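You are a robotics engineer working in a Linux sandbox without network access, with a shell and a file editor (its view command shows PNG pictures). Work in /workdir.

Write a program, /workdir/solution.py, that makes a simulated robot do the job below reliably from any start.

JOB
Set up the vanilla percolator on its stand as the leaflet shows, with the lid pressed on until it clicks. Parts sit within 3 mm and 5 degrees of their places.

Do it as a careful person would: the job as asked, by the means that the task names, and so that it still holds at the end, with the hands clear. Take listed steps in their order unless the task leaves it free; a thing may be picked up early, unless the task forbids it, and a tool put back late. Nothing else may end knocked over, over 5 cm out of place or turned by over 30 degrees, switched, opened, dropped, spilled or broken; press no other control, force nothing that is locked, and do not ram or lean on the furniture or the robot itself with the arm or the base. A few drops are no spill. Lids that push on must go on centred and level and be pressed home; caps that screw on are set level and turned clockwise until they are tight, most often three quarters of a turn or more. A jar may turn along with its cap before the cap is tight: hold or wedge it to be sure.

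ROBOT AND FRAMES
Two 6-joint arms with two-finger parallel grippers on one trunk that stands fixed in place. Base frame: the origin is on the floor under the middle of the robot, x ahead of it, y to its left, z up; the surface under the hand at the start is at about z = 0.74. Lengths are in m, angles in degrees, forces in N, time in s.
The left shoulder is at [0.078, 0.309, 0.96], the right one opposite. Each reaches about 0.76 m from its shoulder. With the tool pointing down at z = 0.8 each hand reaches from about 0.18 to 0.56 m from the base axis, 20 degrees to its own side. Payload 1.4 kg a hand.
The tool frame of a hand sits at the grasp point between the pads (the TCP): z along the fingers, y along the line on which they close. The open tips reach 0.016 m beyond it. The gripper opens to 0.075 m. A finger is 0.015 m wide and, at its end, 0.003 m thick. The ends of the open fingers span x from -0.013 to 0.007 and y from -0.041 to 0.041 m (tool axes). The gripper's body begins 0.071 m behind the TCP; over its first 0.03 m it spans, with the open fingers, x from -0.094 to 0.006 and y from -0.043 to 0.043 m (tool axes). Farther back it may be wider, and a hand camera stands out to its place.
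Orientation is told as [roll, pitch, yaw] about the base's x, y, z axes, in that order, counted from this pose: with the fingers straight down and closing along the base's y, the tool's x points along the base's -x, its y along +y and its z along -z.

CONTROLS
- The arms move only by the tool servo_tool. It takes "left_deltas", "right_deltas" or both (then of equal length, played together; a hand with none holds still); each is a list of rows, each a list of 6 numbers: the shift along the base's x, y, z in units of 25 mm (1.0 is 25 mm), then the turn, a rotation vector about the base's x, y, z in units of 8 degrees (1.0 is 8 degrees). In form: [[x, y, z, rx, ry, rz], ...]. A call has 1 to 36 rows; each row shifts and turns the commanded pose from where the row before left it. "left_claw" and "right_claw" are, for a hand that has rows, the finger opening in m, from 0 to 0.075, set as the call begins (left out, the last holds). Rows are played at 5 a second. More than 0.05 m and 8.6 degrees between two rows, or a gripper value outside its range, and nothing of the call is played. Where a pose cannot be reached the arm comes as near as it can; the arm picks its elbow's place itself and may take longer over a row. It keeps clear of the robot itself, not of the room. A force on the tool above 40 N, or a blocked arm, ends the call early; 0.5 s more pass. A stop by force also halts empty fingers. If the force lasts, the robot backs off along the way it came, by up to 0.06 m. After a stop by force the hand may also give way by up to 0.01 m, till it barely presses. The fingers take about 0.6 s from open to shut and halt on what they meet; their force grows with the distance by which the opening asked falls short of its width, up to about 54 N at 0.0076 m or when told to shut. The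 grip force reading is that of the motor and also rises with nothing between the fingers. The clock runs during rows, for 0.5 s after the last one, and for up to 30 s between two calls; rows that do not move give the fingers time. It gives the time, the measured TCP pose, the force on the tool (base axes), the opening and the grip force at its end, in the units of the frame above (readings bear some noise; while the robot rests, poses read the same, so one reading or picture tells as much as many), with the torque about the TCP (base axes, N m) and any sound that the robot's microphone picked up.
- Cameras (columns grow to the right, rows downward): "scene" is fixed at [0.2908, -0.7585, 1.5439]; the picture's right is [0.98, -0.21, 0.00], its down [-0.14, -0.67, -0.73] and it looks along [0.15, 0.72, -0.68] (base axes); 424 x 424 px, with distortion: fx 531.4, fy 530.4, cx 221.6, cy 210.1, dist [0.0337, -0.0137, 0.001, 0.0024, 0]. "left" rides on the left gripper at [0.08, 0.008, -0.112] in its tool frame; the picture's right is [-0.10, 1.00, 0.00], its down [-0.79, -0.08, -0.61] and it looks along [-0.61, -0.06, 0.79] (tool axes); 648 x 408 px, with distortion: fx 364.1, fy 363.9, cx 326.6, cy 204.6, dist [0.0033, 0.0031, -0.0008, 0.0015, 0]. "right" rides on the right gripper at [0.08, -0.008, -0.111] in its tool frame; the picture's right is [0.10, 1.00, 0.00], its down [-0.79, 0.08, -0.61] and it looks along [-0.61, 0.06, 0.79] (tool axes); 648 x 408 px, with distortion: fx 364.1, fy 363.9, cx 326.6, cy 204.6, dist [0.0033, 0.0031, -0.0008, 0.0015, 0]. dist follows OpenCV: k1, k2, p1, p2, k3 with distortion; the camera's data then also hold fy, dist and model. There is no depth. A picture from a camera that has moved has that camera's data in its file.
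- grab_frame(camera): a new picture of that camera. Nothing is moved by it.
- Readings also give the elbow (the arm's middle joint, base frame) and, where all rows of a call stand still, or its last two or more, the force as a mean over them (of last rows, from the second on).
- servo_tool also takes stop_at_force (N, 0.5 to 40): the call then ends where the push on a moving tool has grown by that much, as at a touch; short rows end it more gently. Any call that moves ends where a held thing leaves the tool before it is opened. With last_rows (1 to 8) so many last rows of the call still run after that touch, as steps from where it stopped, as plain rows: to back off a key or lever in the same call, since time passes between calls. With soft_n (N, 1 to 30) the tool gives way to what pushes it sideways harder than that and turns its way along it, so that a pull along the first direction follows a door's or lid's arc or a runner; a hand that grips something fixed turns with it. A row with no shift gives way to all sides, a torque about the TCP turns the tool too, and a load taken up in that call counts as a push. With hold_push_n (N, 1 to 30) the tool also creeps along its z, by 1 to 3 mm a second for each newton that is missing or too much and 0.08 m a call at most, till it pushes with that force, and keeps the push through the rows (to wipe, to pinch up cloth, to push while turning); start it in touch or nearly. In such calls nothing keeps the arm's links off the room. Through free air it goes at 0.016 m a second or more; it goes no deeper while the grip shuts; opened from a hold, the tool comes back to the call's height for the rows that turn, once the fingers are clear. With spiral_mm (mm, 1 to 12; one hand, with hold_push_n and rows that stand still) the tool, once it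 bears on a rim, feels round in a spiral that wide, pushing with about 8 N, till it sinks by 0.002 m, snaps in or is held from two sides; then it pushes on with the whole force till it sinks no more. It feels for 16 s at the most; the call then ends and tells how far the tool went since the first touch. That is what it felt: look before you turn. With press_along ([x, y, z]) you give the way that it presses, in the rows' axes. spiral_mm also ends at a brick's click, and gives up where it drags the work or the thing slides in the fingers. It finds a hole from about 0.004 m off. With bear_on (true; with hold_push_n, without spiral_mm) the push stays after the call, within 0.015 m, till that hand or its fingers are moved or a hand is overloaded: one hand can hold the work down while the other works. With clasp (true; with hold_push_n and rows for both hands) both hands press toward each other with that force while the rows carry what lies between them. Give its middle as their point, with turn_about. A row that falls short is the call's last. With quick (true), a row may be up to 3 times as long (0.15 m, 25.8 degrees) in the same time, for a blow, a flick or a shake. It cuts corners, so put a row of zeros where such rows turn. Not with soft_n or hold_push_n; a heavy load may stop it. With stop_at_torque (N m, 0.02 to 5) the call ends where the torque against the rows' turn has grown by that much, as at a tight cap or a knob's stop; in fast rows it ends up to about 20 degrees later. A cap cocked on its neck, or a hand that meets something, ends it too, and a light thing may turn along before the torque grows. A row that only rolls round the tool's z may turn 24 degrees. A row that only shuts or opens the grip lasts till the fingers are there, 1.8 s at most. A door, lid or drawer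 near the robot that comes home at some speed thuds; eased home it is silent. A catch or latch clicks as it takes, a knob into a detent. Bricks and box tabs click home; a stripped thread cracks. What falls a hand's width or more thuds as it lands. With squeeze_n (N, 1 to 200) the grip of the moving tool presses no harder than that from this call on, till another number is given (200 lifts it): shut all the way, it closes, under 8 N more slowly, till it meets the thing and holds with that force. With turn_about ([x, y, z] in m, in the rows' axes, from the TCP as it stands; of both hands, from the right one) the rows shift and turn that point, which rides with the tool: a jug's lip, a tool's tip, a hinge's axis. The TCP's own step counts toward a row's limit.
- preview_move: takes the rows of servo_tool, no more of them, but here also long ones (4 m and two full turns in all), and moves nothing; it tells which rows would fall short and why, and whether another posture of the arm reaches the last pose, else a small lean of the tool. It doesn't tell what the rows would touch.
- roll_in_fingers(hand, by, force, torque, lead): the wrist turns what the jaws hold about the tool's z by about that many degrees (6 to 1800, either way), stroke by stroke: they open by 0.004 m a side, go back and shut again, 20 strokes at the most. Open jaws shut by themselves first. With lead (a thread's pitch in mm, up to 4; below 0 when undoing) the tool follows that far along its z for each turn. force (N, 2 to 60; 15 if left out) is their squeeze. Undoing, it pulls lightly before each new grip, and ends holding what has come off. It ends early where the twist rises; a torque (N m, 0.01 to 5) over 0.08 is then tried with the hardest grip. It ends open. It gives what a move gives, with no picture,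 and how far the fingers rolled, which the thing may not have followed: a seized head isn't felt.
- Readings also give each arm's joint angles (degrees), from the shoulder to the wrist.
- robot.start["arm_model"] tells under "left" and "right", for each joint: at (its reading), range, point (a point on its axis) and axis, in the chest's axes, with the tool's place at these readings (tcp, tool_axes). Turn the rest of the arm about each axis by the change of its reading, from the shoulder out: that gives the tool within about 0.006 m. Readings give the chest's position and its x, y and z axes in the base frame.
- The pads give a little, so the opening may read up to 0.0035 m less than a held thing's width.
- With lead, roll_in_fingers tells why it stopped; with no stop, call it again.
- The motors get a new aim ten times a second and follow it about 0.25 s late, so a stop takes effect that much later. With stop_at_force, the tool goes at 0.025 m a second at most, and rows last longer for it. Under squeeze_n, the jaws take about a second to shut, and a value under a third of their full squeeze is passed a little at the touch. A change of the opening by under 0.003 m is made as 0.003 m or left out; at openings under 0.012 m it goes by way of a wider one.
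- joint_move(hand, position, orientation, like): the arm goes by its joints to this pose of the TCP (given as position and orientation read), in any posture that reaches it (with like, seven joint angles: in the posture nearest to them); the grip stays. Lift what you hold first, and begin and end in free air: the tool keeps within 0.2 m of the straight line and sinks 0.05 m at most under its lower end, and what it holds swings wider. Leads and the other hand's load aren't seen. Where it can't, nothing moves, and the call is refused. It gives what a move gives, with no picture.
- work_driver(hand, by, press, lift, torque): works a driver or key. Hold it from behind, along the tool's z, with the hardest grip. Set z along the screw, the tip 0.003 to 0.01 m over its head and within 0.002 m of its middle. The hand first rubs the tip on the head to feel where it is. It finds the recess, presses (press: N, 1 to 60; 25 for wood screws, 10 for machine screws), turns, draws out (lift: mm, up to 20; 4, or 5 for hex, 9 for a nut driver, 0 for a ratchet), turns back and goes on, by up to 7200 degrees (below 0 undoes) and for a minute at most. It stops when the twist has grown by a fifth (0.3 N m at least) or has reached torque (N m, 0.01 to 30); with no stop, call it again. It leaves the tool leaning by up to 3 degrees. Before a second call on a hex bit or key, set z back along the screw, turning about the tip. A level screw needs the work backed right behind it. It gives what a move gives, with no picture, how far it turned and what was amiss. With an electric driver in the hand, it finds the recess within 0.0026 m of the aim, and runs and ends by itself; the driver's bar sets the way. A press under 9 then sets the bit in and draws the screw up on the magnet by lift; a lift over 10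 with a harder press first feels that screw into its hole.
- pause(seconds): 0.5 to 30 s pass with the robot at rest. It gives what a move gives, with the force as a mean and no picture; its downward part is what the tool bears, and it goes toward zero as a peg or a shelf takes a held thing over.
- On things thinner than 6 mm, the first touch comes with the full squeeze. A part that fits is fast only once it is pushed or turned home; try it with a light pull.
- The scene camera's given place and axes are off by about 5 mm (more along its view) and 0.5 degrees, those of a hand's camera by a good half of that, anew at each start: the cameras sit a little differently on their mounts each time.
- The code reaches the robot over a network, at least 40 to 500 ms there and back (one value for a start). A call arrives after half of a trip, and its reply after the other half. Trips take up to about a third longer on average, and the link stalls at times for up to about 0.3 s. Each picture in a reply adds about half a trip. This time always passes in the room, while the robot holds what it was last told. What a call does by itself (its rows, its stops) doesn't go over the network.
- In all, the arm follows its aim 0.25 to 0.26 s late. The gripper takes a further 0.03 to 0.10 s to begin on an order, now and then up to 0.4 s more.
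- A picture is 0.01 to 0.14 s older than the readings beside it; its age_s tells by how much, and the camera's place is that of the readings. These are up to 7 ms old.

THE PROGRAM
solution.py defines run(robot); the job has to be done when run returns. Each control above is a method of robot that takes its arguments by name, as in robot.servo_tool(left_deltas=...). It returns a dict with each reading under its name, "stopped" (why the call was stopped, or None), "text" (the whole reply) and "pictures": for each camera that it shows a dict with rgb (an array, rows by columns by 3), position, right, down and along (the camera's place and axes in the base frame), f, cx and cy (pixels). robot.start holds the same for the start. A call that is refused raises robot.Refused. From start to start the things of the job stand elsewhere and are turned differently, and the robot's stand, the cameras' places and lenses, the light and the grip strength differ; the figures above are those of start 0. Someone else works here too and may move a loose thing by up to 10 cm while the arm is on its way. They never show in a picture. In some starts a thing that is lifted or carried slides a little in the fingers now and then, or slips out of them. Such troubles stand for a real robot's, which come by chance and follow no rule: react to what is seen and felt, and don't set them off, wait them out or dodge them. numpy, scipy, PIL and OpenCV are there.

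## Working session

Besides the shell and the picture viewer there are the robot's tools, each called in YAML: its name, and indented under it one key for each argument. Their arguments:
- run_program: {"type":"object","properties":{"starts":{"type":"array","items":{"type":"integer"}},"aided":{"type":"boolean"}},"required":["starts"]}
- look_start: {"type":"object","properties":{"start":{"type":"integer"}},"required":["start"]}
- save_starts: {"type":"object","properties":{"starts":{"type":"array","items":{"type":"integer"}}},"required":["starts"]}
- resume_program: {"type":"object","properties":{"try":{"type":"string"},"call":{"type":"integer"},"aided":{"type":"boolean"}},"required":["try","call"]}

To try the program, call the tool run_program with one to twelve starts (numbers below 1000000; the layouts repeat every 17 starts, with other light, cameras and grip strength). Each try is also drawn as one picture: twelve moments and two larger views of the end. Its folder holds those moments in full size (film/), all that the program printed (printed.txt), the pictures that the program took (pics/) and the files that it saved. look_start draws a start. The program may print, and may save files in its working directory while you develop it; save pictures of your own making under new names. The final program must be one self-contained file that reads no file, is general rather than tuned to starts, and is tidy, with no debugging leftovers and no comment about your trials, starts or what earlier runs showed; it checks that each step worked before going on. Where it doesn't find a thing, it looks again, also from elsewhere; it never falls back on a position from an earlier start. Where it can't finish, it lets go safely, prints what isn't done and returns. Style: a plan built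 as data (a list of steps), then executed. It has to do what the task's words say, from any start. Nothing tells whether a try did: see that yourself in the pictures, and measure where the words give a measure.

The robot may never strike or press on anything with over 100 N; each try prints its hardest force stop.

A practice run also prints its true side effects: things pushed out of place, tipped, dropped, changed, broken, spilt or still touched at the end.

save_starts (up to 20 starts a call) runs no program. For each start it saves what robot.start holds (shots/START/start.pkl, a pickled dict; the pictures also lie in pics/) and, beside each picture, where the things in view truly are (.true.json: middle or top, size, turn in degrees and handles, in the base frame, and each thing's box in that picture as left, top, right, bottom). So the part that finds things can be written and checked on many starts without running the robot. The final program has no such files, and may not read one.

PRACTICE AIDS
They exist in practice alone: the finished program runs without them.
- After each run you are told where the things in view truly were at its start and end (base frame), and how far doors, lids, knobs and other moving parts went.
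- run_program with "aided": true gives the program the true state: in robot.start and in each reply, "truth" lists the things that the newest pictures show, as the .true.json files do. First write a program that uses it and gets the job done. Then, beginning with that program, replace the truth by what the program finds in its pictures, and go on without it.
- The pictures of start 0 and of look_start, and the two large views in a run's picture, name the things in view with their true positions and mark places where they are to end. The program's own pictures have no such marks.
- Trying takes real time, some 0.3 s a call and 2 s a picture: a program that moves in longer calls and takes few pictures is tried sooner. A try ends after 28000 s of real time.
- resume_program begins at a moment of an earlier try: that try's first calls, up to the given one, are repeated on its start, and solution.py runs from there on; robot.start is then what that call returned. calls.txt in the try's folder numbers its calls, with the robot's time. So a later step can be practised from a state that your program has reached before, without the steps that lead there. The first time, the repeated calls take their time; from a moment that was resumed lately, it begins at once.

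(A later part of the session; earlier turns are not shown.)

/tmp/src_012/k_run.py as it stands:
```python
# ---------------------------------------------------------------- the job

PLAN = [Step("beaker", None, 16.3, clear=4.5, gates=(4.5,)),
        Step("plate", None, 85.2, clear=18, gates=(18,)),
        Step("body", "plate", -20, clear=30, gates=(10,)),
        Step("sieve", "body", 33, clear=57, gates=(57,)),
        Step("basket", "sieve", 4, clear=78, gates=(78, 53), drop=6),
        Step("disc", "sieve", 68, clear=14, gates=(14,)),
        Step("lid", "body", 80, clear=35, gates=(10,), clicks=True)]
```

```bash
cd /workdir; cat src/i_plan.py
```

```text
# ---------------------------------------------------------------- planning grips


@dataclass(frozen=True)
class Seat:
    """How a part comes to rest. Heights are in mm."""
    onto: str | None = None  # the part on whose axis it sits; None: the stand
    height: float = 0  # of the seat over the origin of that part
    clear: float = 0  # over the seat, where the part first comes near something
    gates: tuple = ()  # over the seat, where it has to enter a narrow opening
    drop: float = 0  # over the seat, where the fingers have to let go


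SEATS = {"beaker": Seat(None, 16.3, clear=4.5, gates=(4.5,)),
         "plate": Seat(None, 85.8, clear=17.5, gates=(17.5,)),
         "body": Seat("plate", -20, clear=30, gates=(10,)),
         "sieve": Seat("body", 33.6, clear=56, gates=(56,)),
         "basket": Seat("sieve", 4, clear=78, gates=(78, 52), drop=6),
         "disc": Seat("sieve", 68, clear=14, gates=(14,)),
         "lid": Seat("body", 81.4, clear=34, gates=(8,))}
BODY_IN_CUP = frame(np.array([-50, 245.3, 1.7]) * MM)

# Where the parts may be gripped: the wall's radius, the height of the fingers' lowest corner,
# the point of the tool's z axis that lies on the part's axis (all in mm), and a cost.
GRIPS = {"beaker": [(24.2, 34, 7, 0), (24.2, 42, 8, 0.4), (24, 22, 7, 0.4)],
         "plate": [(27.9, -2.5, 9, 0), (27.9, 1.5, 9, 0.6)],
         "body": [(26, 50, 8, 0), (26, 40, 7, 0.2), (29, 65, 8, 0.8)],
         "sieve": [(5.9, 63, 9, 0), (5.9, 68, 10, 0.5), (5.9, 40, 10, 1)],
         "basket": [(22, 50, 9, 0), (22, 53, 9, 0.6), (22, 24, 7, 1)],
         "disc": [(12, 4.7, 10, 0)],
         "lid": [(29.4, 22, 7, 0), (29.4, 30, 8, 0.4), (29.4, 10, 7, 0.4)]}
# Headings at which the pads lie flat on the plate, each with how far askew the fingers may come, to turn it.
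PLATE_HEADINGS = np.array([(sense * heading, sense * askew) for sense in (1, -1) for heading, askew in
                           [(73, -16), (73, -8), (73, 0), (90, 0), (107, 0), (107, 8), (107, 16)]]) * DEG
SPINS = spin(np.arange(36) * 10 * DEG)
APPROACH = 45 * MM
HOVER = 14 * MM
LIFT = 30 * MM
COST_LIMIT = 14


@dataclass
class Move:
    """A way for one hand to take a part up and to set it down."""
    side: str
    hold: Hold
    grasp: np.ndarray  # the tool's pose in the part's axes before the fingers shut
    goal: np.ndarray
    way_in: np.ndarray  # from the grip to where the hand waits before it
    cost: float


def seat_of(cell, name):
    """The pose in which a part is to sit, going by what is already in place."""
    onto, height = SEATS[name].onto, SEATS[name].height
    below = cell.places[onto] if onto in cell.seated else seat_of(cell, onto) if onto else WORLD
    return below @ frame(UP * height * MM)


def in_seat(cell, name):
    """Whether a part, as it was last measured, sits where it belongs."""
    if name not in cell.places:
        return False
    pose = cell.places[name]
    miss = middle_of(name, pose) - middle_of(name, seat_of(cell, name))
    square = SHAPES[name].turned or abs(pose[1, 0]) < math.sin(3 * DEG)
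    return length(miss[:2]) < 2.7 * MM and abs(miss[2]) < 3 * MM and tilt_of(pose) < 4.5 * DEG and square


@cache
def grasps(name):
    """Tool poses in the part's axes before and after the fingers shut, the width between the pads and a cost."""
    shape, found = SHAPES[name], []
    for radius, low, reach, cost in GRIPS[name]:
        for lean in np.arange(-165, 181, 7.5) * DEG:
            height = low + (16 - reach) * math.cos(lean) + 5 * abs(math.sin(lean))
            for heading, askew in [(0, 0)] if shape.turned else PLATE_HEADINGS:
                tool = tool_pose(UP * height * MM, lean, heading) @ frame(-UP * reach * MM)
                points, margins = hand_cloud(round(2 * radius + 1))
                gaps = shape.distance(apply(tool, points), HORIZON + margins) - margins * (margins > 4 * MM)
                if gaps.min() > -0.2 * MM:
                    awkward = min(((lean - 38 * DEG) / (35 * DEG)) ** 2, 1.5) + abs(askew) / (10 * DEG)
                    found.append((spin(askew) @ tool, tool, 2 * radius * MM, cost + awkward))
    return [np.array(column) for column in zip(*found)]


def spins_of(name):
    return SPINS if SHAPES[name].turned else SPINS[::18]


def wide(width):
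    """The opening with which the fingers go round a part."""
    return min(OPEN, 1.25 * width + 10 * MM)


def loose(width):
    """The opening with which they leave it."""
    return min(OPEN, width + 14 * MM)


def backed(tools, distance):
    return shifted(tools, -distance * axis_of(tools))


def reach_cost(cell, side, tools, rise):
    """How awkward it is to have the tool at these poses, to lift it from there and to back it away."""
    costs = np.full(tools.shape[:-2], np.inf)
    camera = point_at(tools, [84 * MM, 0, -117 * MM])
    likely = (axis_of(tools)[..., 2] < 0.15) & (camera[..., 2] > 10 * MM)
    likely[likely] = cell.posture(side, tools[likely], 0)[1] > -8 * DEG
    if likely.any():
        tools = tools[likely]
        angles, room = cell.posture(side, np.array([tools, shifted(tools, UP * rise), backed(tools, APPROACH)]), 1)
        room = room.min(0)
        costs[likely] = np.where(room > JOINT_ROOM, (np.maximum(0, 14 * DEG - room) / (7 * DEG)) ** 2
                                 + ((angles[0, :, 4] - 90 * DEG) / (60 * DEG)) ** 2
                                 + (angles[0, :, 5] / (150 * DEG)) ** 2 + cell.dislike(side, tools), np.inf)
    return costs


def best_stance(cell, side, name, tools, costs, opening):
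    """Of some tool poses round a part, the best free one: its cost, its index and the way out from it."""
    best, order = (np.inf, None, None), np.argsort(costs)[:np.isfinite(costs).sum()]
    for batch in np.array_split(order, 1 + len(order) // 4):
        for upward in (0, 1):
            if len(batch) == 0 or costs[batch[0]] + 0.2 * upward > best[0]:
                break
            ways = APPROACH * unit(upward * UP - (1 - 0.8 * upward) * axis_of(tools[batch]))
            poses = np.concatenate([shifted(tools[batch], share * ways) for share in (0, 0.4, 1)])
            gaps = cell.clearance(side, poses, opening, without=[name], alone=True,
                                  angles=cell.posture(side, poses, 1)[0]).reshape(3, -1) - [[0], [MM], [3 * MM]]
            totals = costs[batch] + 0.2 * upward + np.where(gaps.min(0) > 0.3 * MM, 0, np.inf) \
                + ((np.maximum(0, 9 * MM - gaps) / (6 * MM)) ** 2).sum(0)
            index = totals.argmin()
            best = min(best, (totals[index], batch[index], ways[index]), key=lambda found: found[0])
    return best


class Stances:
    """The ways in which the hands can stand round a part at a pose, worked out as they are asked for."""

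    def __init__(self, cell, name, pose, rise=LIFT, holding=False):
        coming, held, widths, _ = grasps(name)
        self.cell, self.name, self.pose, self.known = cell, name, pose, {}
        self.openings = [loose(width) if holding else wide(width) for width in widths]
        self.tools = pose @ spins_of(name) @ (held if holding else coming)[:, None]
        self.costs = {side: reach_cost(cell, side, self.tools, rise) for side in SIDES}

    def bound(self, side):
        """Per grasp, a cost that its best stance does not fall below."""
        return self.costs[side].min(1)

    def best(self, side, grasp):
        if (side, grasp) not in self.known:
            self.known[side, grasp] = best_stance(self.cell, side, self.name, self.tools[grasp], self.costs[side][grasp],
                                                  self.openings[grasp])
        return self.known[side, grasp]


def seat_stances(cell, name):
    seat = SEATS[name]
    pose = frame(origin(seat_of(cell, name)) + UP * seat.drop * MM)
    return Stances(cell, name, pose, (seat.clear - seat.drop) * MM + HOVER, holding=True)


def best_move(start, end, limit=COST_LIMIT):
    """The best move between two sets of stances, or None."""
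    coming, held, widths, costs = grasps(start.name)
    bounds = sorted((bound, side, grasp) for side in SIDES
                    for grasp, bound in enumerate(costs + start.bound(side) + end.bound(side)))
    best = None
    for bound, side, grasp in bounds:
        if bound >= limit:
            break
        first, taken, way_in = start.best(side, grasp)
        second, left, _ = end.best(side, grasp) if first < limit else (np.inf, None, None)
        if costs[grasp] + first + second < limit:
            limit = costs[grasp] + first + second
            spun = spins_of(start.name)[taken]
            hold = Hold(start.name, inverse(spun @ held[grasp]), widths[grasp])
            best = Move(side, hold, spun @ coming[grasp], end.tools[grasp, left] @ hold.grip, way_in, limit)
    return best


def free_rests(cell, name, pose):
    """Poses in which a part that is now at this pose could rest on free ground; the handiest first."""
    places = np.mgrid[-220:101:40, -280:281:40].reshape(2, -1).T * MM
    places = places[(places[:, 0] < -90 * MM) | (abs(places[:, 1]) > 150 * MM)]
    others = [(shape, place) for shape, place in cell.things() if shape is not SHAPES[name]]
    others += [(Shape(PEDESTAL, *RAILS), WORLD), (NEIGHBOURS, WORLD)]
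    steep = min(tilt_of(pose) / DEG + 30, 120)
    tilts = [86] if name == "body" else [tilt for tilt in RESTING_TILTS[name] if tilt == 0 or 60 < tilt < steep]
    found = [(-1, BODY_IN_CUP)] if name == "body" else []
    for tilt in tilts:
        headings = np.arange(0, 360, 30 if tilt or not SHAPES[name].turned else 360) * DEG
        for rest in resting_poses(name, tilt, places, headings).reshape(-1, 4, 4):
            cloud = apply(rest, SHAPES[name].cloud[::4])
            room = min(shape.distance(apply(inverse(place), cloud), 60 * MM).min() for shape, place in others)
            if np.ptp(ground_level(cloud)) < 1.5 * MM and room > 25 * MM:
                middle = middle_of(name, rest)
                found.append((length(middle - middle_of(name, pose)) + 0.5 * length(middle - [-0.08, 0, 0])
                              + 0.08 * angle_between(axis_of(rest), [1, 0, 0]) - 3 * room + tilt * MM, rest))
    rests = [rest for _, rest in sorted(found, key=lambda item: item[0])]
    return rests[:30] + rests[30::max(1, len(rests) // 60)]


def best_relay(cell, start, end):
    """A move to a place from which the part can better be taken on, or None."""
    best, fallback, limit = None, None, 2 * COST_LIMIT
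    for tried, rest in enumerate(free_rests(cell, start.name, start.pose)):
        first = best_move(start, Stances(cell, start.name, rest, holding=True), min(limit, COST_LIMIT))
        second = first and best_move(Stances(cell, start.name, rest), end, min(limit - first.cost, COST_LIMIT))
        if second:
            best, limit = first, first.cost + second.cost
        elif first and not fallback and angle_between(axis_of(rest), axis_of(start.pose)) > 50 * DEG:
            fallback = first
        if best and limit < 4 + 0.25 * tried:
            break
    return best or fallback


def best_release(cell, side, pose, seat):
    """For a held part and its place: the part's rotation, the way out for the hand and the drop, or None."""
    hold = cell.holds[side]
    for drop in seat.drop + np.array([0, 3, 6]):
        tools = shifted(pose, UP * drop * MM) @ spins_of(hold.name) @ inverse(hold.grip)
        costs = reach_cost(cell, side, tools, (seat.clear - drop) * MM + HOVER)
        cost, index, way_out = best_stance(cell, side, hold.name, tools, costs, loose(hold.width))
        if cost < COST_LIMIT:
            return (tools[index] @ hold.grip)[:3, :3], way_out, drop * MM
    return None
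```

```bash
cd /workdir; cat src/g_cell.py
```

```text
# ---------------------------------------------------------------- moving and looking

HORIZON = 30 * MM
TRAVEL_GAP = 16 * MM
JOINT_ROOM = 3 * DEG
LOAD_SAG = 4 * MM
UNSEEN_THINGS = Shape(box((-260, 190), (-440, 440), (-8, 88)))
TRUNK = Shape(Block([(x, y, z) for y in (-450, 450) for x, z in ((0, 600), (157, 600), (157, 900), (125, 935), (0, 935))]))
UPPER_ARM_RADIUS = 42 * MM


class Trouble(Exception):
    """A step went wrong in a way that a new attempt may mend."""


class Impasse(Exception):
    """The job cannot be taken any further."""


@dataclass
class Hold:
    """A part in a hand, with its pose in the tool's axes."""
    name: str
    grip: np.ndarray
    width: float
    tries: int = 0  # at putting it in its seat with this grip


def other(side):
    return SIDES[1 - SIDES.index(side)]


def tool_pose(position, tilt, heading):
    """A tool that leans forward from fingers-down by tilt, toward the heading."""
    lean = turn(np.multiply.outer(tilt, [0, -1, 0]))
    return frame(position, spin(heading)[..., :3, :3] @ lean @ FINGERS_DOWN)


def stride(poses):
    """The lengths of the steps between poses, with turns counted at a hand's length."""
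    twists = twist_between(poses[:-1], poses[1:])
    return np.maximum(length(twists[:, :3]), 0.25 * length(twists[:, 3:]))


class Cell:
    """The robot, and what is known of the things around it."""

    def __init__(self, robot):
        self.robot, self.reply, self.sounds = robot, robot.start, []
        self.chains = {side: Chain(robot.start, side) for side in SIDES}
        self.calibration = Calibration(self.chains, {
            side: inverse(self.reading(side)) @ camera_pose(robot.start["pictures"][side]) for side in SIDES})
        self.aims = {side: self.reading(side) for side in SIDES}
        self.trims = {side: np.zeros(6) for side in SIDES}
        self.holds = {side: None for side in SIDES}
        self.places, self.last_seen, self.seated, self.wary = {}, {}, [], False
        self.finger_views, self.mishaps = {side: [] for side in SIDES}, []

    # -- readings

    def reading(self, side):
        rotation = Rotation.from_euler("xyz", self.reply[side + "_orientation"], degrees=True).as_matrix()
        return frame(self.reply[side + "_position"], rotation @ FINGERS_DOWN)

    def tool(self, side):
        return self.calibration.tool(side, self.reading(side))

    def opening(self, side):
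        return self.reply[side + "_grip_width"]

    def shoulder(self, side):
        return point_at(self.calibration.world_from_base(), self.chains[side].points[0])

    def posture(self, side, tools, rounds=3):
        """Joint readings for tool poses in the world, and the room that they and the true joints have left."""
        chain = self.chains[side]
        angles, room = chain.solve(self.calibration.reading_for(side, tools, rounds))
        true_room = chain.solve(inverse(self.calibration.world_from_base()) @ tools)[1]
        return angles, np.minimum(room, true_room + 5 * DEG)

    def holder(self, name):
        return next((side for side, hold in self.holds.items() if hold and hold.name == name), None)

    def missing(self):
        return [name for name in SHAPES if name not in self.places and not self.holder(name)]

    def unseat(self, name):
        """Takes back that a part, and whatever came after it, is in its seat."""
        if name in self.seated:
            del self.seated[self.seated.index(name):]

    def lose(self, name):
        """Forgets where a part is, but for a pose at which to begin the search."""
        side = self.holder(name)
        if side:
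            self.last_seen[name], self.holds[side] = self.tool(side) @ self.holds[side].grip, None
        else:
            self.last_seen[name] = self.places.pop(name)
        self.unseat(name)

    @contextmanager
    def supposing(self, places):
        """Plans as if some parts were elsewhere."""
        real, self.places = self.places, self.places | places
        try:
            yield
        finally:
            self.places = real

    @contextmanager
    def warily(self):
        """Keeps the hands above the height of anything that may have been moved."""
        self.wary = True
        try:
            yield
        finally:
            self.wary = False

    def things(self):
        """The shapes that stand on the bench, with their poses."""
        return [(FIXTURES, WORLD)] + [(SHAPES[name], pose) for name, pose in self.places.items()]

    # -- clearance

    def obstacles(self, without=()):
        """Shapes with their poses and the extra distance to keep from each."""
        found = [(GROUND, WORLD, 0), (FIXTURES, WORLD, MM), (NEIGHBOURS, WORLD, 6 * MM),
                 (TRUNK, self.calibration.world_from_base(), 0)]
        found += [(SHAPES[name], pose, 2 * MM) for name, pose in self.places.items() if name not in without]
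        return found + [(UNSEEN_THINGS, WORLD, 0)] * bool(self.wary or self.missing())

    def joints(self, side, angles):
        chain = self.chains[side]
        return point_at(self.calibration.world_from_base() @ chain.links(angles), chain.points)

    def arm_balls(self, side, angles, tools):
        """Centres and radii of balls that enclose the arm; the first five cover its links."""
        joints = self.joints(side, angles)
        elbow, wrist, swivel = joints[..., 2, :], joints[..., 3, :], joints[..., 4, :]
        links = np.stack([elbow + share * (wrist - elbow) for share in (0, 0.35, 0.7, 1)] + [swivel], -2)
        hand = np.array([(0, 0, -5, 50), (-20, 0, -45, 70), (-44, 45, -85, 62), (-44, -45, -85, 62),
                         (-44, 0, -160, 55), (40, 0, -122, 20), (84, 0, -117, 26)]) * MM
        return np.concatenate([links, apply(tools, hand[:, :3])], -2), np.r_[np.full(5, 0.05), hand[:, 3]]

    def clearance(self, side, tools, opening, hold=None, without=(), angles=None, alone=False):
        """For each tool pose, the least distance of the arm and its load from everything else."""
        angles = self.posture(side, tools)[0] if angles is None else angles
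        points, margins = hand_cloud(round(opening / MM))
        if hold:
            load = apply(hold.grip, SHAPES[hold.name].cloud[::2])
            points, margins = np.vstack([points, load]), np.r_[margins, np.zeros(len(load))]
        balls, radii = self.arm_balls(side, angles, tools)
        cloud, joints = apply(tools, points), self.joints(side, angles)[:, None]
        least = (from_segment(cloud, joints[..., 1, :], joints[..., 2, :]) - margins).min(1) - UPPER_ARM_RADIUS
        cloud, margins = np.concatenate([cloud, balls[:, :5]], 1), np.r_[margins, radii[:5]]
        for shape, pose, keep in self.obstacles(without):
            near = length(cloud - point_at(pose, shape.middle)) < shape.radius + HORIZON + keep + margins
            gaps = np.full(near.shape, 1.0)
            needs = np.broadcast_to(margins + keep, near.shape)[near]
            gaps[near] = shape.distance(apply(inverse(pose), cloud[near]), HORIZON + needs) - needs
            least = np.minimum(least, gaps.min(1))
        if not alone:
            mate = other(side)
            others, sizes = self.arm_balls(mate, self.chains[mate].solve(self.reading(mate))[0], self.tool(mate))
            gaps = length(balls[:, :, None] - others) - radii[:, None] - sizes
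            least = np.minimum(least, gaps.min((1, 2)) - 10 * MM)
        return np.minimum(least, HORIZON)

    def dislike(self, side, tools):
        """A cost for tool poses near those at which something has gone wrong."""
        gaps = [np.maximum(length(origin(tools) - origin(pose)), 0.15 * length(tools[..., :3, :3] - pose[:3, :3]).max(-1))
                for hand, pose in self.mishaps if hand == side]
        return sum(3 * np.exp(-(gap / 0.04) ** 2) for gap in gaps)

    # -- motion

    def play(self, side, aims, opening=None, **options):
        """Sends the arm through commanded poses."""
        aims = np.concatenate([[self.aims[side]], aims])
        turns = turn_vector(aims[1:, :3, :3] @ np.swapaxes(aims[:-1, :3, :3], 1, 2))
        rows = np.c_[np.diff(origin(aims), axis=0) / 0.025, turns / (8 * DEG)]
        if opening is not None:
            options[side + "_claw"] = float(np.clip(opening, 0, OPEN))
        for first in range(0, len(rows), 36):
            self.reply = self.robot.servo_tool(**{side + "_deltas": rows[first:first + 36].tolist()}, **options)
            self.sounds += [str(self.reply["heard"])] if "heard" in self.reply else []
            self.aims[side] = aims[min(first + 36, len(rows))]
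            stopped = self.reply["stopped"] or any("out of reach" in key for key in self.reply)
            if stopped:
                self.aims[side], self.trims[side] = self.reading(side), np.zeros(6)
                self.mishaps.append((side, self.calibration.tool(side, aims[-1])))
            for hand, hold in self.holds.items():
                if hold and self.opening(hand) < hold.width - 8.5 * MM:
                    self.lose(hold.name)
                    raise Trouble(f"the {hold.name} slipped out of the fingers")
            if stopped:
                raise Trouble(f"the {side} hand was stopped")

    def aim_for(self, side, tool):
        """The command for a tool pose, with the correction that was found for the arm's lag."""
        reading, trim = self.calibration.reading_for(side, tool), self.trims[side]
        return frame(origin(reading) + trim[:3], turn(trim[3:]) @ reading[..., :3, :3])

    def glide(self, side, goal, step=8 * MM, rows=2, **options):
        """Moves the tool in a straight line."""
        ends = np.array([self.aims[side], self.aim_for(side, goal)])
        rows = max(rows, math.ceil(stride(ends)[0] / step))
        self.play(side, between(*ends, np.arange(1, rows + 1) / rows), **options)

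    def miss(self, side, goal, point=(0, 0, 0)):
        """The shift of a point of the tool and the turn that are still missing, in the world's axes."""
        tool = self.tool(side)
        return np.r_[point_at(goal, point) - point_at(tool, point), turn_vector(goal[:3, :3] @ tool[:3, :3].T)]

    def trim(self, side, correction):
        limit = np.repeat([25 * MM, 4 * DEG], 3)
        self.trims[side] = np.clip(self.trims[side] + correction, -limit, limit)

    def settle(self, side, goal, across=1.2 * MM, above=2 * MM, below=2 * MM, point=(0, 0, 0), tries=5):
        """Corrects the command till the readings say that a point of the tool is at its goal."""
        for _ in range(tries):
            miss = self.miss(side, goal, point)
            level = -above < miss[2] < below
            if length(miss[:2]) < across and level and length(miss[3:]) < 1.2 * DEG:
                return
            self.trim(side, self.miss(side, goal) * [0.8, 0.8, not level or miss[2] < 0, 0.7, 0.7, 0.7])
            self.glide(side, goal, rows=3)

    def grip(self, side, opening, **options):
        self.play(side, [self.aims[side]] * 4, opening, **options)
        return self.opening(side)

    def route(self, side, goal):
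        """Joint angles along a free way to the goal, or None."""
        chain, hold, opening = self.chains[side], self.holds[side], self.opening(side)
        ends = np.array([self.tool(side), goal])
        (first, last), room = self.posture(side, ends)
        if room[1] < 0:
            return None
        end_gaps = np.minimum(self.clearance(side, ends, opening, hold) - MM, TRAVEL_GAP)

        def shortfall(stops):
            counts = [2 + int(abs(b - a).max() / (2.5 * DEG)) for a, b in zip(stops, stops[1:])]
            angles = np.vstack([np.linspace(a, b, count) for a, b, count in zip(stops, stops[1:], counts)])
            tools = self.calibration.tool(side, chain.pose(angles))
            way = np.r_[0, np.cumsum(stride(tools))]
            ways = np.array([way, way[-1] - way])
            needed = np.maximum(end_gaps[:, None] + 0.15 * ways, np.minimum(end_gaps[:, None] + 0.6 * ways, 0))
            needed = np.minimum(needed.min(0), TRAVEL_GAP)
            return (needed - self.clearance(side, tools, opening, hold, angles=angles)).max(), angles

        def detours():
            yield []
            inward = unit((self.shoulder(side) - origin(ends)) * [1, 1, 0])
            low = origin(ends)[:, 2]
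            for rise in np.arange(0, 0.22, 0.03):
                for pulls in [(0, 0), (0.05, 0), (0, 0.05), (0.05, 0.05), (0.12, 0.12)]:
                    lifts = np.outer(low.max() + rise - low, UP)
                    stops, room = self.posture(side, shifted(ends, lifts + inward * np.array(pulls)[:, None]))
                    if room.min() > JOINT_ROOM:
                        yield list(stops)
            random = np.random.default_rng(0)
            for size in np.linspace(8, 35, 150) * DEG:
                stops = np.array([first, last]) + size * (random.normal(size=(2, 6)) * 0.6 - [0, 1, 0, 0, 0, 0])
                if (stops > chain.limits[:, 0] + JOINT_ROOM).all() and (stops < chain.limits[:, 1] - JOINT_ROOM).all() \
                        and chain.solve(chain.pose(stops))[1].min() > JOINT_ROOM:
                    yield list(stops)

        best = (7 * MM, None)
        for stops in detours():
            best = min(best, shortfall([first, *stops, last]), key=lambda found: found[0])
            if best[0] <= 0:
                break
        return best[1]

    def travel(self, side, goal, opening=None):
        """Takes the tool to a pose on a free way, starting and ending gently."""
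        angles = self.route(side, goal)
        if angles is None:
            self.mishaps.append((side, goal))
            raise Trouble(f"the {side} hand has no free way")
        chain = self.chains[side]
        way = np.r_[0, np.cumsum(stride(chain.pose(angles)) + 1e-9)]
        step = 14 * MM if self.holds[side] else 22 * MM
        count = 3 + int(way[-1] / step)
        pace = np.minimum(np.minimum(np.arange(1, count + 1), np.arange(count, 0, -1)), 3)
        marks = np.cumsum(pace) / pace.sum() * way[-1]
        aims = chain.pose(np.stack([np.interp(marks, way, column) for column in angles.T], 1))
        sag = UP * LOAD_SAG * bool(self.holds[side])
        offset = twist_between(shifted(chain.pose(angles[0]), sag), self.aims[side])
        fading = np.maximum(1 - np.arange(1, count + 1) / min(count, 8), 0)
        aims = nudged(shifted(aims, sag), np.outer(fading, offset))
        self.trims[side] = np.r_[sag, 0, 0, 0]
        self.play(side, np.concatenate([aims, aims[-1:]]), None if self.holds[side] else opening)

    def park(self, side):
        """Draws a hand back to its own side, above everything."""
        sense = 1 if side == "left" else -1
        goal = self.calibration.world_from_base() @ tool_pose([0.3, sense * 0.33, 0.96], 10 * DEG, 0)
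        if length(origin(goal) - origin(self.tool(side))) > 0.02:
            self.travel(side, goal)

    # -- pictures

    def blockers(self, side):
        """What may stand between a hand's camera and the things that it looks at."""
        mate = other(side)
        held = [(SHAPES[hold.name], self.tool(hand) @ hold.grip) for hand, hold in self.holds.items() if hold]
        return [(hand_shape(round(self.opening(mate) / MM)), self.tool(mate))] + held + self.things()

    def look(self, side):
        """A new picture, placed in the world by the arm's readings and by what it shows of the rig."""
        calibration, opening = self.calibration, self.opening(side)
        picture = self.robot.grab_frame(camera=side)["pictures"][side]
        if not self.holds[side] and opening > 0.06 and len(self.finger_views[side]) < 4:
            self.finger_views[side].append((picture, opening))
            pictures, openings = zip(*self.finger_views[side])
            calibration.tools[side] = sight_fingers([View(item) for item in pictures], openings,
                                                    inverse(calibration.mounts[side])).pose
        view = View(picture)
        reading = view.reading @ inverse(calibration.mounts[side])
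        view.side, view.hand = side, (hand_shape(round(opening / MM)), calibration.tools[side])
        view.blockers = self.blockers(side)
        view.pose, view.doubt = calibration.expect(side, reading)
        fit = sight_rig(view)
        if fit:
            calibration.learn(side, reading, fit.cameras[0], fit.knowledge[0])
            view.pose = fit.cameras[0]
            view.doubt = np.linalg.inv(np.linalg.inv(view.doubt) + fit.knowledge[0]) + spread(0.1, 0.02)
        view.placed = bool(fit) or len(calibration.records[side]) > 2
        view.cached.clear()
        return view

    def vantage(self, side, point, distance, elevation, apart=(), subject=None, heading=None, pull=1):
        """A free tool pose from which the camera sees a point, preferably not along the given directions."""
        outward = point - self.shoulder(side)
        outward = math.atan2(outward[1], outward[0])
        heading = outward if heading is None else heading
        headings, elevations, distances = (grid.ravel() for grid in np.meshgrid(
            outward + np.arange(-100, 101, 12.5) * DEG, elevation + np.arange(-24, 25, 8) * DEG,
            distance * np.array([0.85, 1, 1.2, 1.45])))
        rays = rotate(spin(headings), np.c_[np.cos(elevations), 0 * elevations, -np.sin(elevations)])
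        mount = inverse(self.calibration.tools[side])
        lean = angle_between(axis_of(mount), UP)
        tools = tool_pose([0, 0, 0], 102 * DEG - elevations - lean, headings)
        tools = shifted(tools, point - rays * distances[:, None] - origin(tools @ mount))
        angles, room = self.posture(side, tools)
        costs = pull * (wrapped(headings - heading) / (70 * DEG)) ** 2 + ((elevations - elevation) / (22 * DEG)) ** 2 \
            + (np.log(distances / distance) / 0.3) ** 2 + (np.maximum(0, 12 * DEG - room) / (7 * DEG)) ** 2 \
            + self.dislike(side, tools)
        costs[room <= JOINT_ROOM] = np.inf
        for direction in apart:
            costs += 4 * np.maximum(0, 1 - angle_between(rays, direction) / (55 * DEG))
        order = np.argsort(costs)[:np.isfinite(costs).sum()]
        found = []
        for batch in np.array_split(order, 1 + len(order) // 25):
            gaps = self.clearance(side, tools[batch], self.opening(side), self.holds[side], angles=angles[batch]) \
                if len(batch) else np.zeros(0)
            found += list(batch[gaps > TRAVEL_GAP])
            if len(found) >= (30 if subject else 1):
                break
        if not found:
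            return None
        if subject:
            shape, pose, blockers = subject
            for index in found:
                eye = origin(tools[index] @ mount)
                points = apply(pose, shape.edges(point_at(inverse(pose), eye))[0][::3])
                hidden = np.any([solid.hides(apply(inverse(place), points), point_at(inverse(place), eye))
                                 for solid, place in blockers], 0)
                costs[index] += 8 * hidden.mean()
        return tools[min(found, key=lambda index: costs[index])]
```

```bash
cd /workdir; cat src/j_work.py src/k_run.py
```

```text
# ---------------------------------------------------------------- handling the parts

SQUEEZE = 30


def take(cell, move):
    """Grips a part and lifts it clear."""
    side, name, width = move.side, move.hold.name, move.hold.width

    def grasp(share=0):
        return shifted(cell.places[name] @ move.grasp, share * move.way_in)

    ahead = axis_of(grasp()) - grasp()[:3, 0]
    view = look_at(cell, side, middle_of(name, cell.places[name]), 0.25, 58 * DEG,
                   heading=math.atan2(ahead[1], ahead[0]))
    views = [view] if view else []
    if view:
        review(cell, view)
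        if sight_rest(cell, name, views) > 6 * MM:
            raise Trouble(f"the {name} has shifted")
    cell.travel(side, grasp(1), wide(width))
    cell.settle(side, grasp(1), 3 * MM, 4 * MM, 3 * MM)
    away = cell.tool(side)
    try:
        for share in (0.3, 0):
            views.append(cell.look(side))
            review(cell, views[-1])
            pose = cell.places[name]
            if sight_rest(cell, name, views[-1:]) > 5 * MM:
                raise Trouble(f"the {name} has shifted")
            cell.places[name] = refit(name, pose, views).pose
            cell.glide(side, grasp(share), 5 * MM, 3)
            cell.settle(side, grasp(share), 1.5 * MM, (1.2 + 6 * share) * MM, 2 * MM)
        if not width - 7.5 * MM < cell.grip(side, 0, squeeze_n=SQUEEZE) < width + 7.5 * MM:
            cell.grip(side, wide(width))
            cell.lose(name)
            raise Trouble(f"the fingers missed the {name}")
    except Trouble:
        cell.glide(side, away)
        raise
    pose, cell.sounds = cell.places.pop(name), []
    cell.holds[side] = Hold(name, inverse(cell.tool(side)) @ pose @ move.grasp @ move.hold.grip, cell.opening(side))
    rise = LIFT
    if length(origin(pose)[:2]) < 20 * MM:
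        rise = max(rise, (origin(seat_of(cell, name)) - origin(pose))[2] + SEATS[name].clear * MM + 8 * MM)
    lifted = shifted(cell.tool(side), UP * rise)
    cell.trim(side, np.r_[UP * 2 * LOAD_SAG, 0, 0, 0])
    cell.glide(side, lifted, 4 * MM)
    sight_load(cell, side, [cell.look(side)])


def post_observer(cell, side, name, pose):
    """Brings the other hand's camera to where it sees a part from the side. Tells whether it is there."""
    mate, point = other(side), point_at(pose, [0, 0, 10 * MM])
    own = unit((point - origin(cell.calibration.camera(side, cell.reading(side)))) * [1, 1, 0])
    across = np.cross(UP, own) * np.sign(dot(np.cross(UP, own), point - cell.shoulder(mate)))
    blockers = [(shape, place) for shape, place in cell.blockers(mate) if shape is not SHAPES[name]]
    tool = cell.vantage(mate, point, 0.26, 28 * DEG, subject=(SHAPES[name], pose, blockers),
                        heading=math.atan2(across[1], across[0]), pull=2)
    if tool is None or cell.route(mate, tool) is None:
        return False
    cell.travel(mate, tool, OPEN)
    return True


class Descent:
    """A held part on its way down to its seat, or to a resting place if one is given."""

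    def __init__(self, cell, side, release, seat, rest=None):
        self.cell, self.side, self.seat, self.rest, self.eyes = cell, side, seat, rest, [side]
        self.hold = cell.holds[side]
        self.rotation, self.way_out, self.drop = release

    def place(self):
        return seat_of(self.cell, self.hold.name) if self.rest is None else self.rest

    def goal(self, height):
        """The tool's pose with the part that far over its place. Past the last opening it makes for the middle."""
        gates = np.array(self.seat.gates or [0]) * MM
        aim = np.clip(height, 0, gates.max())
        position = point_at(self.place(), UP * aim) + UP * (height - aim)
        if self.seat.onto and height < gates.min():
            position[:2] *= 0.5 + 0.5 * aim / gates.min()
        return frame(position, self.rotation) @ inverse(self.hold.grip)

    def tip(self):
        return origin(self.hold.grip)

    def height(self):
        return point_at(self.cell.tool(self.side), self.tip())[2] - origin(self.place())[2]

    def views(self):
        """Fresh views, placed by the part on which this one is to sit."""
        cell, onto = self.cell, self.seat.onto
        views = [cell.look(side) for side in self.eyes]
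        if onto:
            fit = track(onto, cell.places[onto], about_middle(onto, 0.8, 1), views)
            if fit.quality > 0.45:
                cell.places[onto] = fit.pose
                for view, camera in zip(views, fit.cameras):
                    view.pose, view.doubt = camera, spread(0.1, 0.02)
            elif fit.quality < 0.2 and fit.shown.sum() > 80:
                cell.lose(onto)
                raise Trouble(f"the {onto} is no longer in its seat")
        return views

    def hover(self, height, across):
        self.cell.glide(self.side, self.goal(height), 4 * MM, 3)
        self.cell.settle(self.side, self.goal(height), across, 1.5 * MM, 2.5 * MM, self.tip())

    def sink(self, height):
        """Goes down to a height, easing the part past a rim that it meets. Tells whether it got there."""
        cell, side, goal = self.cell, self.side, self.goal(height)
        cell.glide(side, goal, 3 * MM, 3)
        for nudge in range(6):
            miss = cell.miss(side, goal, self.tip())
            if self.height() < max(height + 2.8 * MM, self.drop + 2.2 * MM):
                cell.trim(side, miss * [0.5, 0.5, 0.7, 0, 0, 0])
                return True
            stir = rotate(spin(2.4 * nudge), [0.5 * MM * nudge, 0, 0])
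            cell.trim(side, np.r_[1.3 * miss[:2], -0.8 * MM, 0, 0, 0])
            cell.glide(side, shifted(goal, stir), rows=3)
        return False

    def sink_by_stages(self, height):
        top = self.height()
        stages = np.linspace(top, height, 1 + math.ceil(abs(top - height) / (15 * MM)))[1:]
        return all(self.sink(stage) for stage in stages)

    def lower(self):
        """Takes the part from over its place down to it, measuring before each opening."""
        for gate in np.array(self.seat.gates) * MM:
            if gate > self.drop:
                if self.height() > gate + 16 * MM and not self.sink_by_stages(gate + 12 * MM):
                    return False
                self.hover(gate + 4 * MM, 1.5 * MM)
                sight_load(self.cell, self.side, self.views())
                self.cell.settle(self.side, self.goal(gate + 4 * MM), 0.8 * MM, 2 * MM, 3 * MM, self.tip(), 4)
                if not self.sink(max(gate - 4.5 * MM, self.drop - MM)):
                    return False
        return self.sink_by_stages(self.drop - MM)

    def enter(self):
        """Brings the part over its place and down into it."""
        cell, side, name = self.cell, self.side, self.hold.name
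        top = self.seat.clear * MM + HOVER
        cell.park(other(side))
        cell.travel(side, self.goal(top + 4 * MM))
        cell.settle(side, self.goal(top + 4 * MM), 3 * MM, 5 * MM, 5 * MM, self.tip())
        if self.seat.gates and post_observer(cell, side, name, cell.tool(side) @ self.hold.grip):
            self.eyes.append(other(side))
        for _ in range(4):
            if not sight_load(cell, side, self.views()) and self.rest is None:
                raise Trouble(f"cannot see how the {name} sits in the fingers")
            self.hover(top - 5 * MM, 1.5 * MM)
            try:
                if self.lower():
                    return
            except Trouble:
                self.back_out(top)
                raise
            self.back_out(top)
        raise Trouble(f"the {name} does not go in")

    def back_out(self, top):
        """Goes straight up again, with the part or, if it has slipped, without it."""
        cell, side = self.cell, self.side
        if not cell.holds[side]:
            cell.grip(side, loose(self.hold.width))
        cell.trim(side, np.r_[UP * 5 * MM, 0, 0, 0])
        cell.glide(side, shifted(cell.tool(side), UP * max(0, top + 6 * MM - self.height())), 4 * MM)

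    def run(self):
        """Sets the part down, lets go and measures where it has come to rest."""
        cell, side, name = self.cell, self.side, self.hold.name
        self.enter()
        tool = cell.tool(side)
        cell.places[name], cell.holds[side] = shifted(tool @ self.hold.grip, -UP * self.height()), None
        cell.grip(side, loose(self.hold.width))
        cell.trim(side, np.r_[UP * 4 * MM, 0, 0, 0])
        cell.glide(side, shifted(tool, self.way_out), 5 * MM)
        sight_rest(cell, name, self.views())


def set_down(cell, side, wish=None):
    """Leaves a held part on free ground; if it can be, in the pose that is wished."""
    hold = cell.holds[side]
    for rest in ([] if wish is None else [wish]) + free_rests(cell, hold.name, cell.tool(side) @ hold.grip):
        seat = Seat(clear=30, gates=(10,)) if hold.name == "body" and tilt_of(rest) < 45 * DEG else Seat()
        release = best_release(cell, side, rest, seat)
        if release:
            return Descent(cell, side, release, seat, rest).run()
    raise Trouble(f"there is no place to set the {hold.name} down")


def empty_hands(cell):
    for side in SIDES:
        if cell.holds[side]:
            set_down(cell, side)


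def present_stances(cell, name):
    """The stances round a part as it rests now."""
    if name == "basket" and 45 * DEG < tilt_of(cell.places[name]) < 135 * DEG:
        check_ends(cell)
    return Stances(cell, name, cell.places[name])


def relay(cell, start, end):
    """Puts a part where it can be gripped in a way that suits its seat. Tells whether there was such a place."""
    move = best_relay(cell, start, end)
    if move:
        take(cell, move)
        set_down(cell, move.side, move.goal)
    return bool(move)


def fetch(cell, name):
    """Takes a part up in a grip with which it can be put in its seat, and returns the hand."""
    empty_hands(cell)
    for _ in range(4):
        start, end = present_stances(cell, name), seat_stances(cell, name)
        move = best_move(start, end)
        if move:
            take(cell, move)
            return move.side
        if not relay(cell, start, end):
            break
    raise Trouble(f"no hand can bring the {name} to its seat")
# ---------------------------------------------------------------- pressing

# The arm is soft, so a command straight down would push at a slant and tip the percolator over.
# Each joint is therefore offset by just what its share of the wanted force takes.
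JOINT_STIFFNESS = np.array([80, 80, 80, 10, 10, 10.0])  # N m per radian
FINGERTIP = np.array([5, 0, 16]) * MM
LID_TOP = 43.4 * MM
PRESS_FORCES = np.arange(4, 37, 4)


def clicked(cell):
    return any(word in sound for sound in cell.sounds for word in ("snap", "click"))


def pressing_stance(cell):
    """The hand and the most upright tool pose with which both fingertips rest on the lid, beside its knob."""
    top = point_at(cell.places["lid"], UP * LID_TOP)
    for lean in np.arange(20, 50, 2) * DEG:
        for side in sides_near(cell, top):
            ahead = unit((top - cell.shoulder(side)) * [1, 1, 0])
            tool = tool_pose(top - 12 * MM * ahead, lean, math.atan2(ahead[1], ahead[0])) @ frame(-FINGERTIP)
            if cell.posture(side, np.array([tool, shifted(tool, UP * 22 * MM)]))[1].min() > 4 * DEG:
                return side, tool, ahead
    raise Impasse("no hand reaches the top of the lid")


def push(cell, side, direction):
    """Pushes with the fingertips, harder step by step, till a click is heard or they start to wander."""
    chain, base, touch = cell.chains[side], inverse(cell.calibration.world_from_base()), cell.tool(side)
    angles = chain.solve(cell.reading(side))[0]
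    links = chain.links(angles)
    levers = point_at(base @ touch, FINGERTIP) - point_at(links, chain.points)
    give = dot(np.cross(levers, rotate(base, direction)), rotate(links, chain.axes)) / JOINT_STIFFNESS
    reached = 0
    for force in PRESS_FORCES:
        cell.play(side, chain.pose(angles + np.outer(np.linspace(reached, force, 5)[1:], give)))
        reached = force
        if clicked(cell) or length(cell.miss(side, touch, FINGERTIP)[:2]) > 5 * MM:
            break
    cell.play(side, chain.pose(angles + np.outer(np.linspace(reached, 0, 12)[1:], give)))


# ---------------------------------------------------------------- the job

ATTEMPTS = 7


def make_way(cell):
    """Sets forward any part that the growing percolator would put out of reach."""
    empty_hands(cell)
    for index, name in enumerate(SEATS):
        if index and length(middle_of(name, cell.places[name])[:2]) < 0.2:
            with cell.supposing({below: seat_of(cell, below) for below in list(SEATS)[:index]}):
                end = seat_stances(cell, name)
                shut_in = not best_move(Stances(cell, name, cell.places[name]), end, COST_LIMIT / 2)
            if shut_in:
                relay(cell, present_stances(cell, name), end)


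def install(cell, name):
    """Puts a part in its seat."""
    if not in_seat(cell, name):
        side = cell.holder(name) or fetch(cell, name)
        hold = cell.holds[side]
        hold.tries += 1
        release = best_release(cell, side, frame(origin(seat_of(cell, name))), SEATS[name])
        if not release or hold.tries > 2:
            set_down(cell, side)
            raise Trouble(f"the {name} needs a new grip")
        Descent(cell, side, release, SEATS[name]).run()
        if not in_seat(cell, name):
            raise Trouble(f"the {name} does not sit right")
    if name not in cell.seated:
        cell.seated.append(name)


def views_of_stack(cell):
    views = [look_at(cell, side, middle_of("body", cell.places["body"]) + UP * 0.02, 0.3, 25 * DEG) for side in SIDES]
    return [view for view in views if view]


def press_lid(cell):
    """Presses the lid down till it clicks."""
    if clicked(cell):
        return
    side, tool, ahead = pressing_stance(cell)
    cell.park(other(side))
    cell.travel(side, shifted(tool, UP * 22 * MM), 28 * MM)
    try:
        for height, across in ((22 * MM, 2.5 * MM), (5 * MM, 1.5 * MM)):
            cell.glide(side, shifted(tool, UP * height), 4 * MM)
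            cell.settle(side, shifted(tool, UP * height), across, point=FINGERTIP)
        cell.glide(side, shifted(tool, -UP * 3 * MM), 2 * MM)
        push(cell, side, ahead * math.tan(10 * DEG) - UP)
    finally:
        cell.trims[side] = np.zeros(6)
        cell.glide(side, shifted(tool, UP * 25 * MM), 6 * MM)
    if not clicked(cell):
        sight_rest(cell, "lid", views_of_stack(cell))
        if not in_seat(cell, "lid"):
            cell.unseat("lid")
        raise Trouble("the lid has not clicked")


def inspect(cell):
    """Looks at the finished percolator from both sides."""
    views = views_of_stack(cell)
    for name in ("plate", "body", "lid"):
        sight_rest(cell, name, views)
        if not in_seat(cell, name):
            raise Impasse(f"the {name} is out of its seat")


def withdraw(cell):
    """Leaves nothing in the hands, and takes them clear of everything."""
    for side in SIDES:
        for action in (set_down, Cell.park) if cell.holds[side] else (Cell.park,):
            try:
                action(cell, side)
            except (Trouble, cell.robot.Refused) as trouble:
                print(f"While withdrawing: {trouble}.")


@dataclass(frozen=True)
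class Step:
    text: str
    action: Callable
    parts: tuple = ()


PLAN = [Step("find the parts", search),
        Step("bring hidden parts forward", make_way),
        Step("stand the beaker in the ring", install, ("beaker",)),
        Step("put the bridge plate on the pins", install, ("plate",)),
        Step("hang the body in the plate", install, ("body",)),
        Step("lower the sieve into the body", install, ("sieve",)),
        Step("slide the basket over the stem", install, ("basket",)),
        Step("put the spreader disc on the stem", install, ("disc",)),
        Step("put the lid on", install, ("lid",)),
        Step("press the lid till it clicks", press_lid),
        Step("check the percolator", inspect)]


def execute(cell, plan):
    """Works through the steps, going back to one that has come undone. Returns those that are left."""
    index, failures = 0, Counter()
    while index < len(plan) and failures[index] < ATTEMPTS:
        step = plan[index]
        try:
            search(cell)
            step.action(cell, *step.parts)
            index += 1
        except (Trouble, cell.robot.Refused) as trouble:
            print(f"Trying to {step.text}: {trouble}.")
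            failures[index] += 1
            index = next((number for number in range(index) if not set(plan[number].parts) <= set(cell.seated)), index)
        except Impasse as impasse:
            print(f"Giving up: {impasse}.")
            break
    return plan[index:]


def run(robot):
    cell = Cell(robot)
    left = execute(cell, PLAN)
    withdraw(cell)
    print("Not done: " + "; ".join(step.text for step in left) + "." if left else "The percolator is set up.")
```

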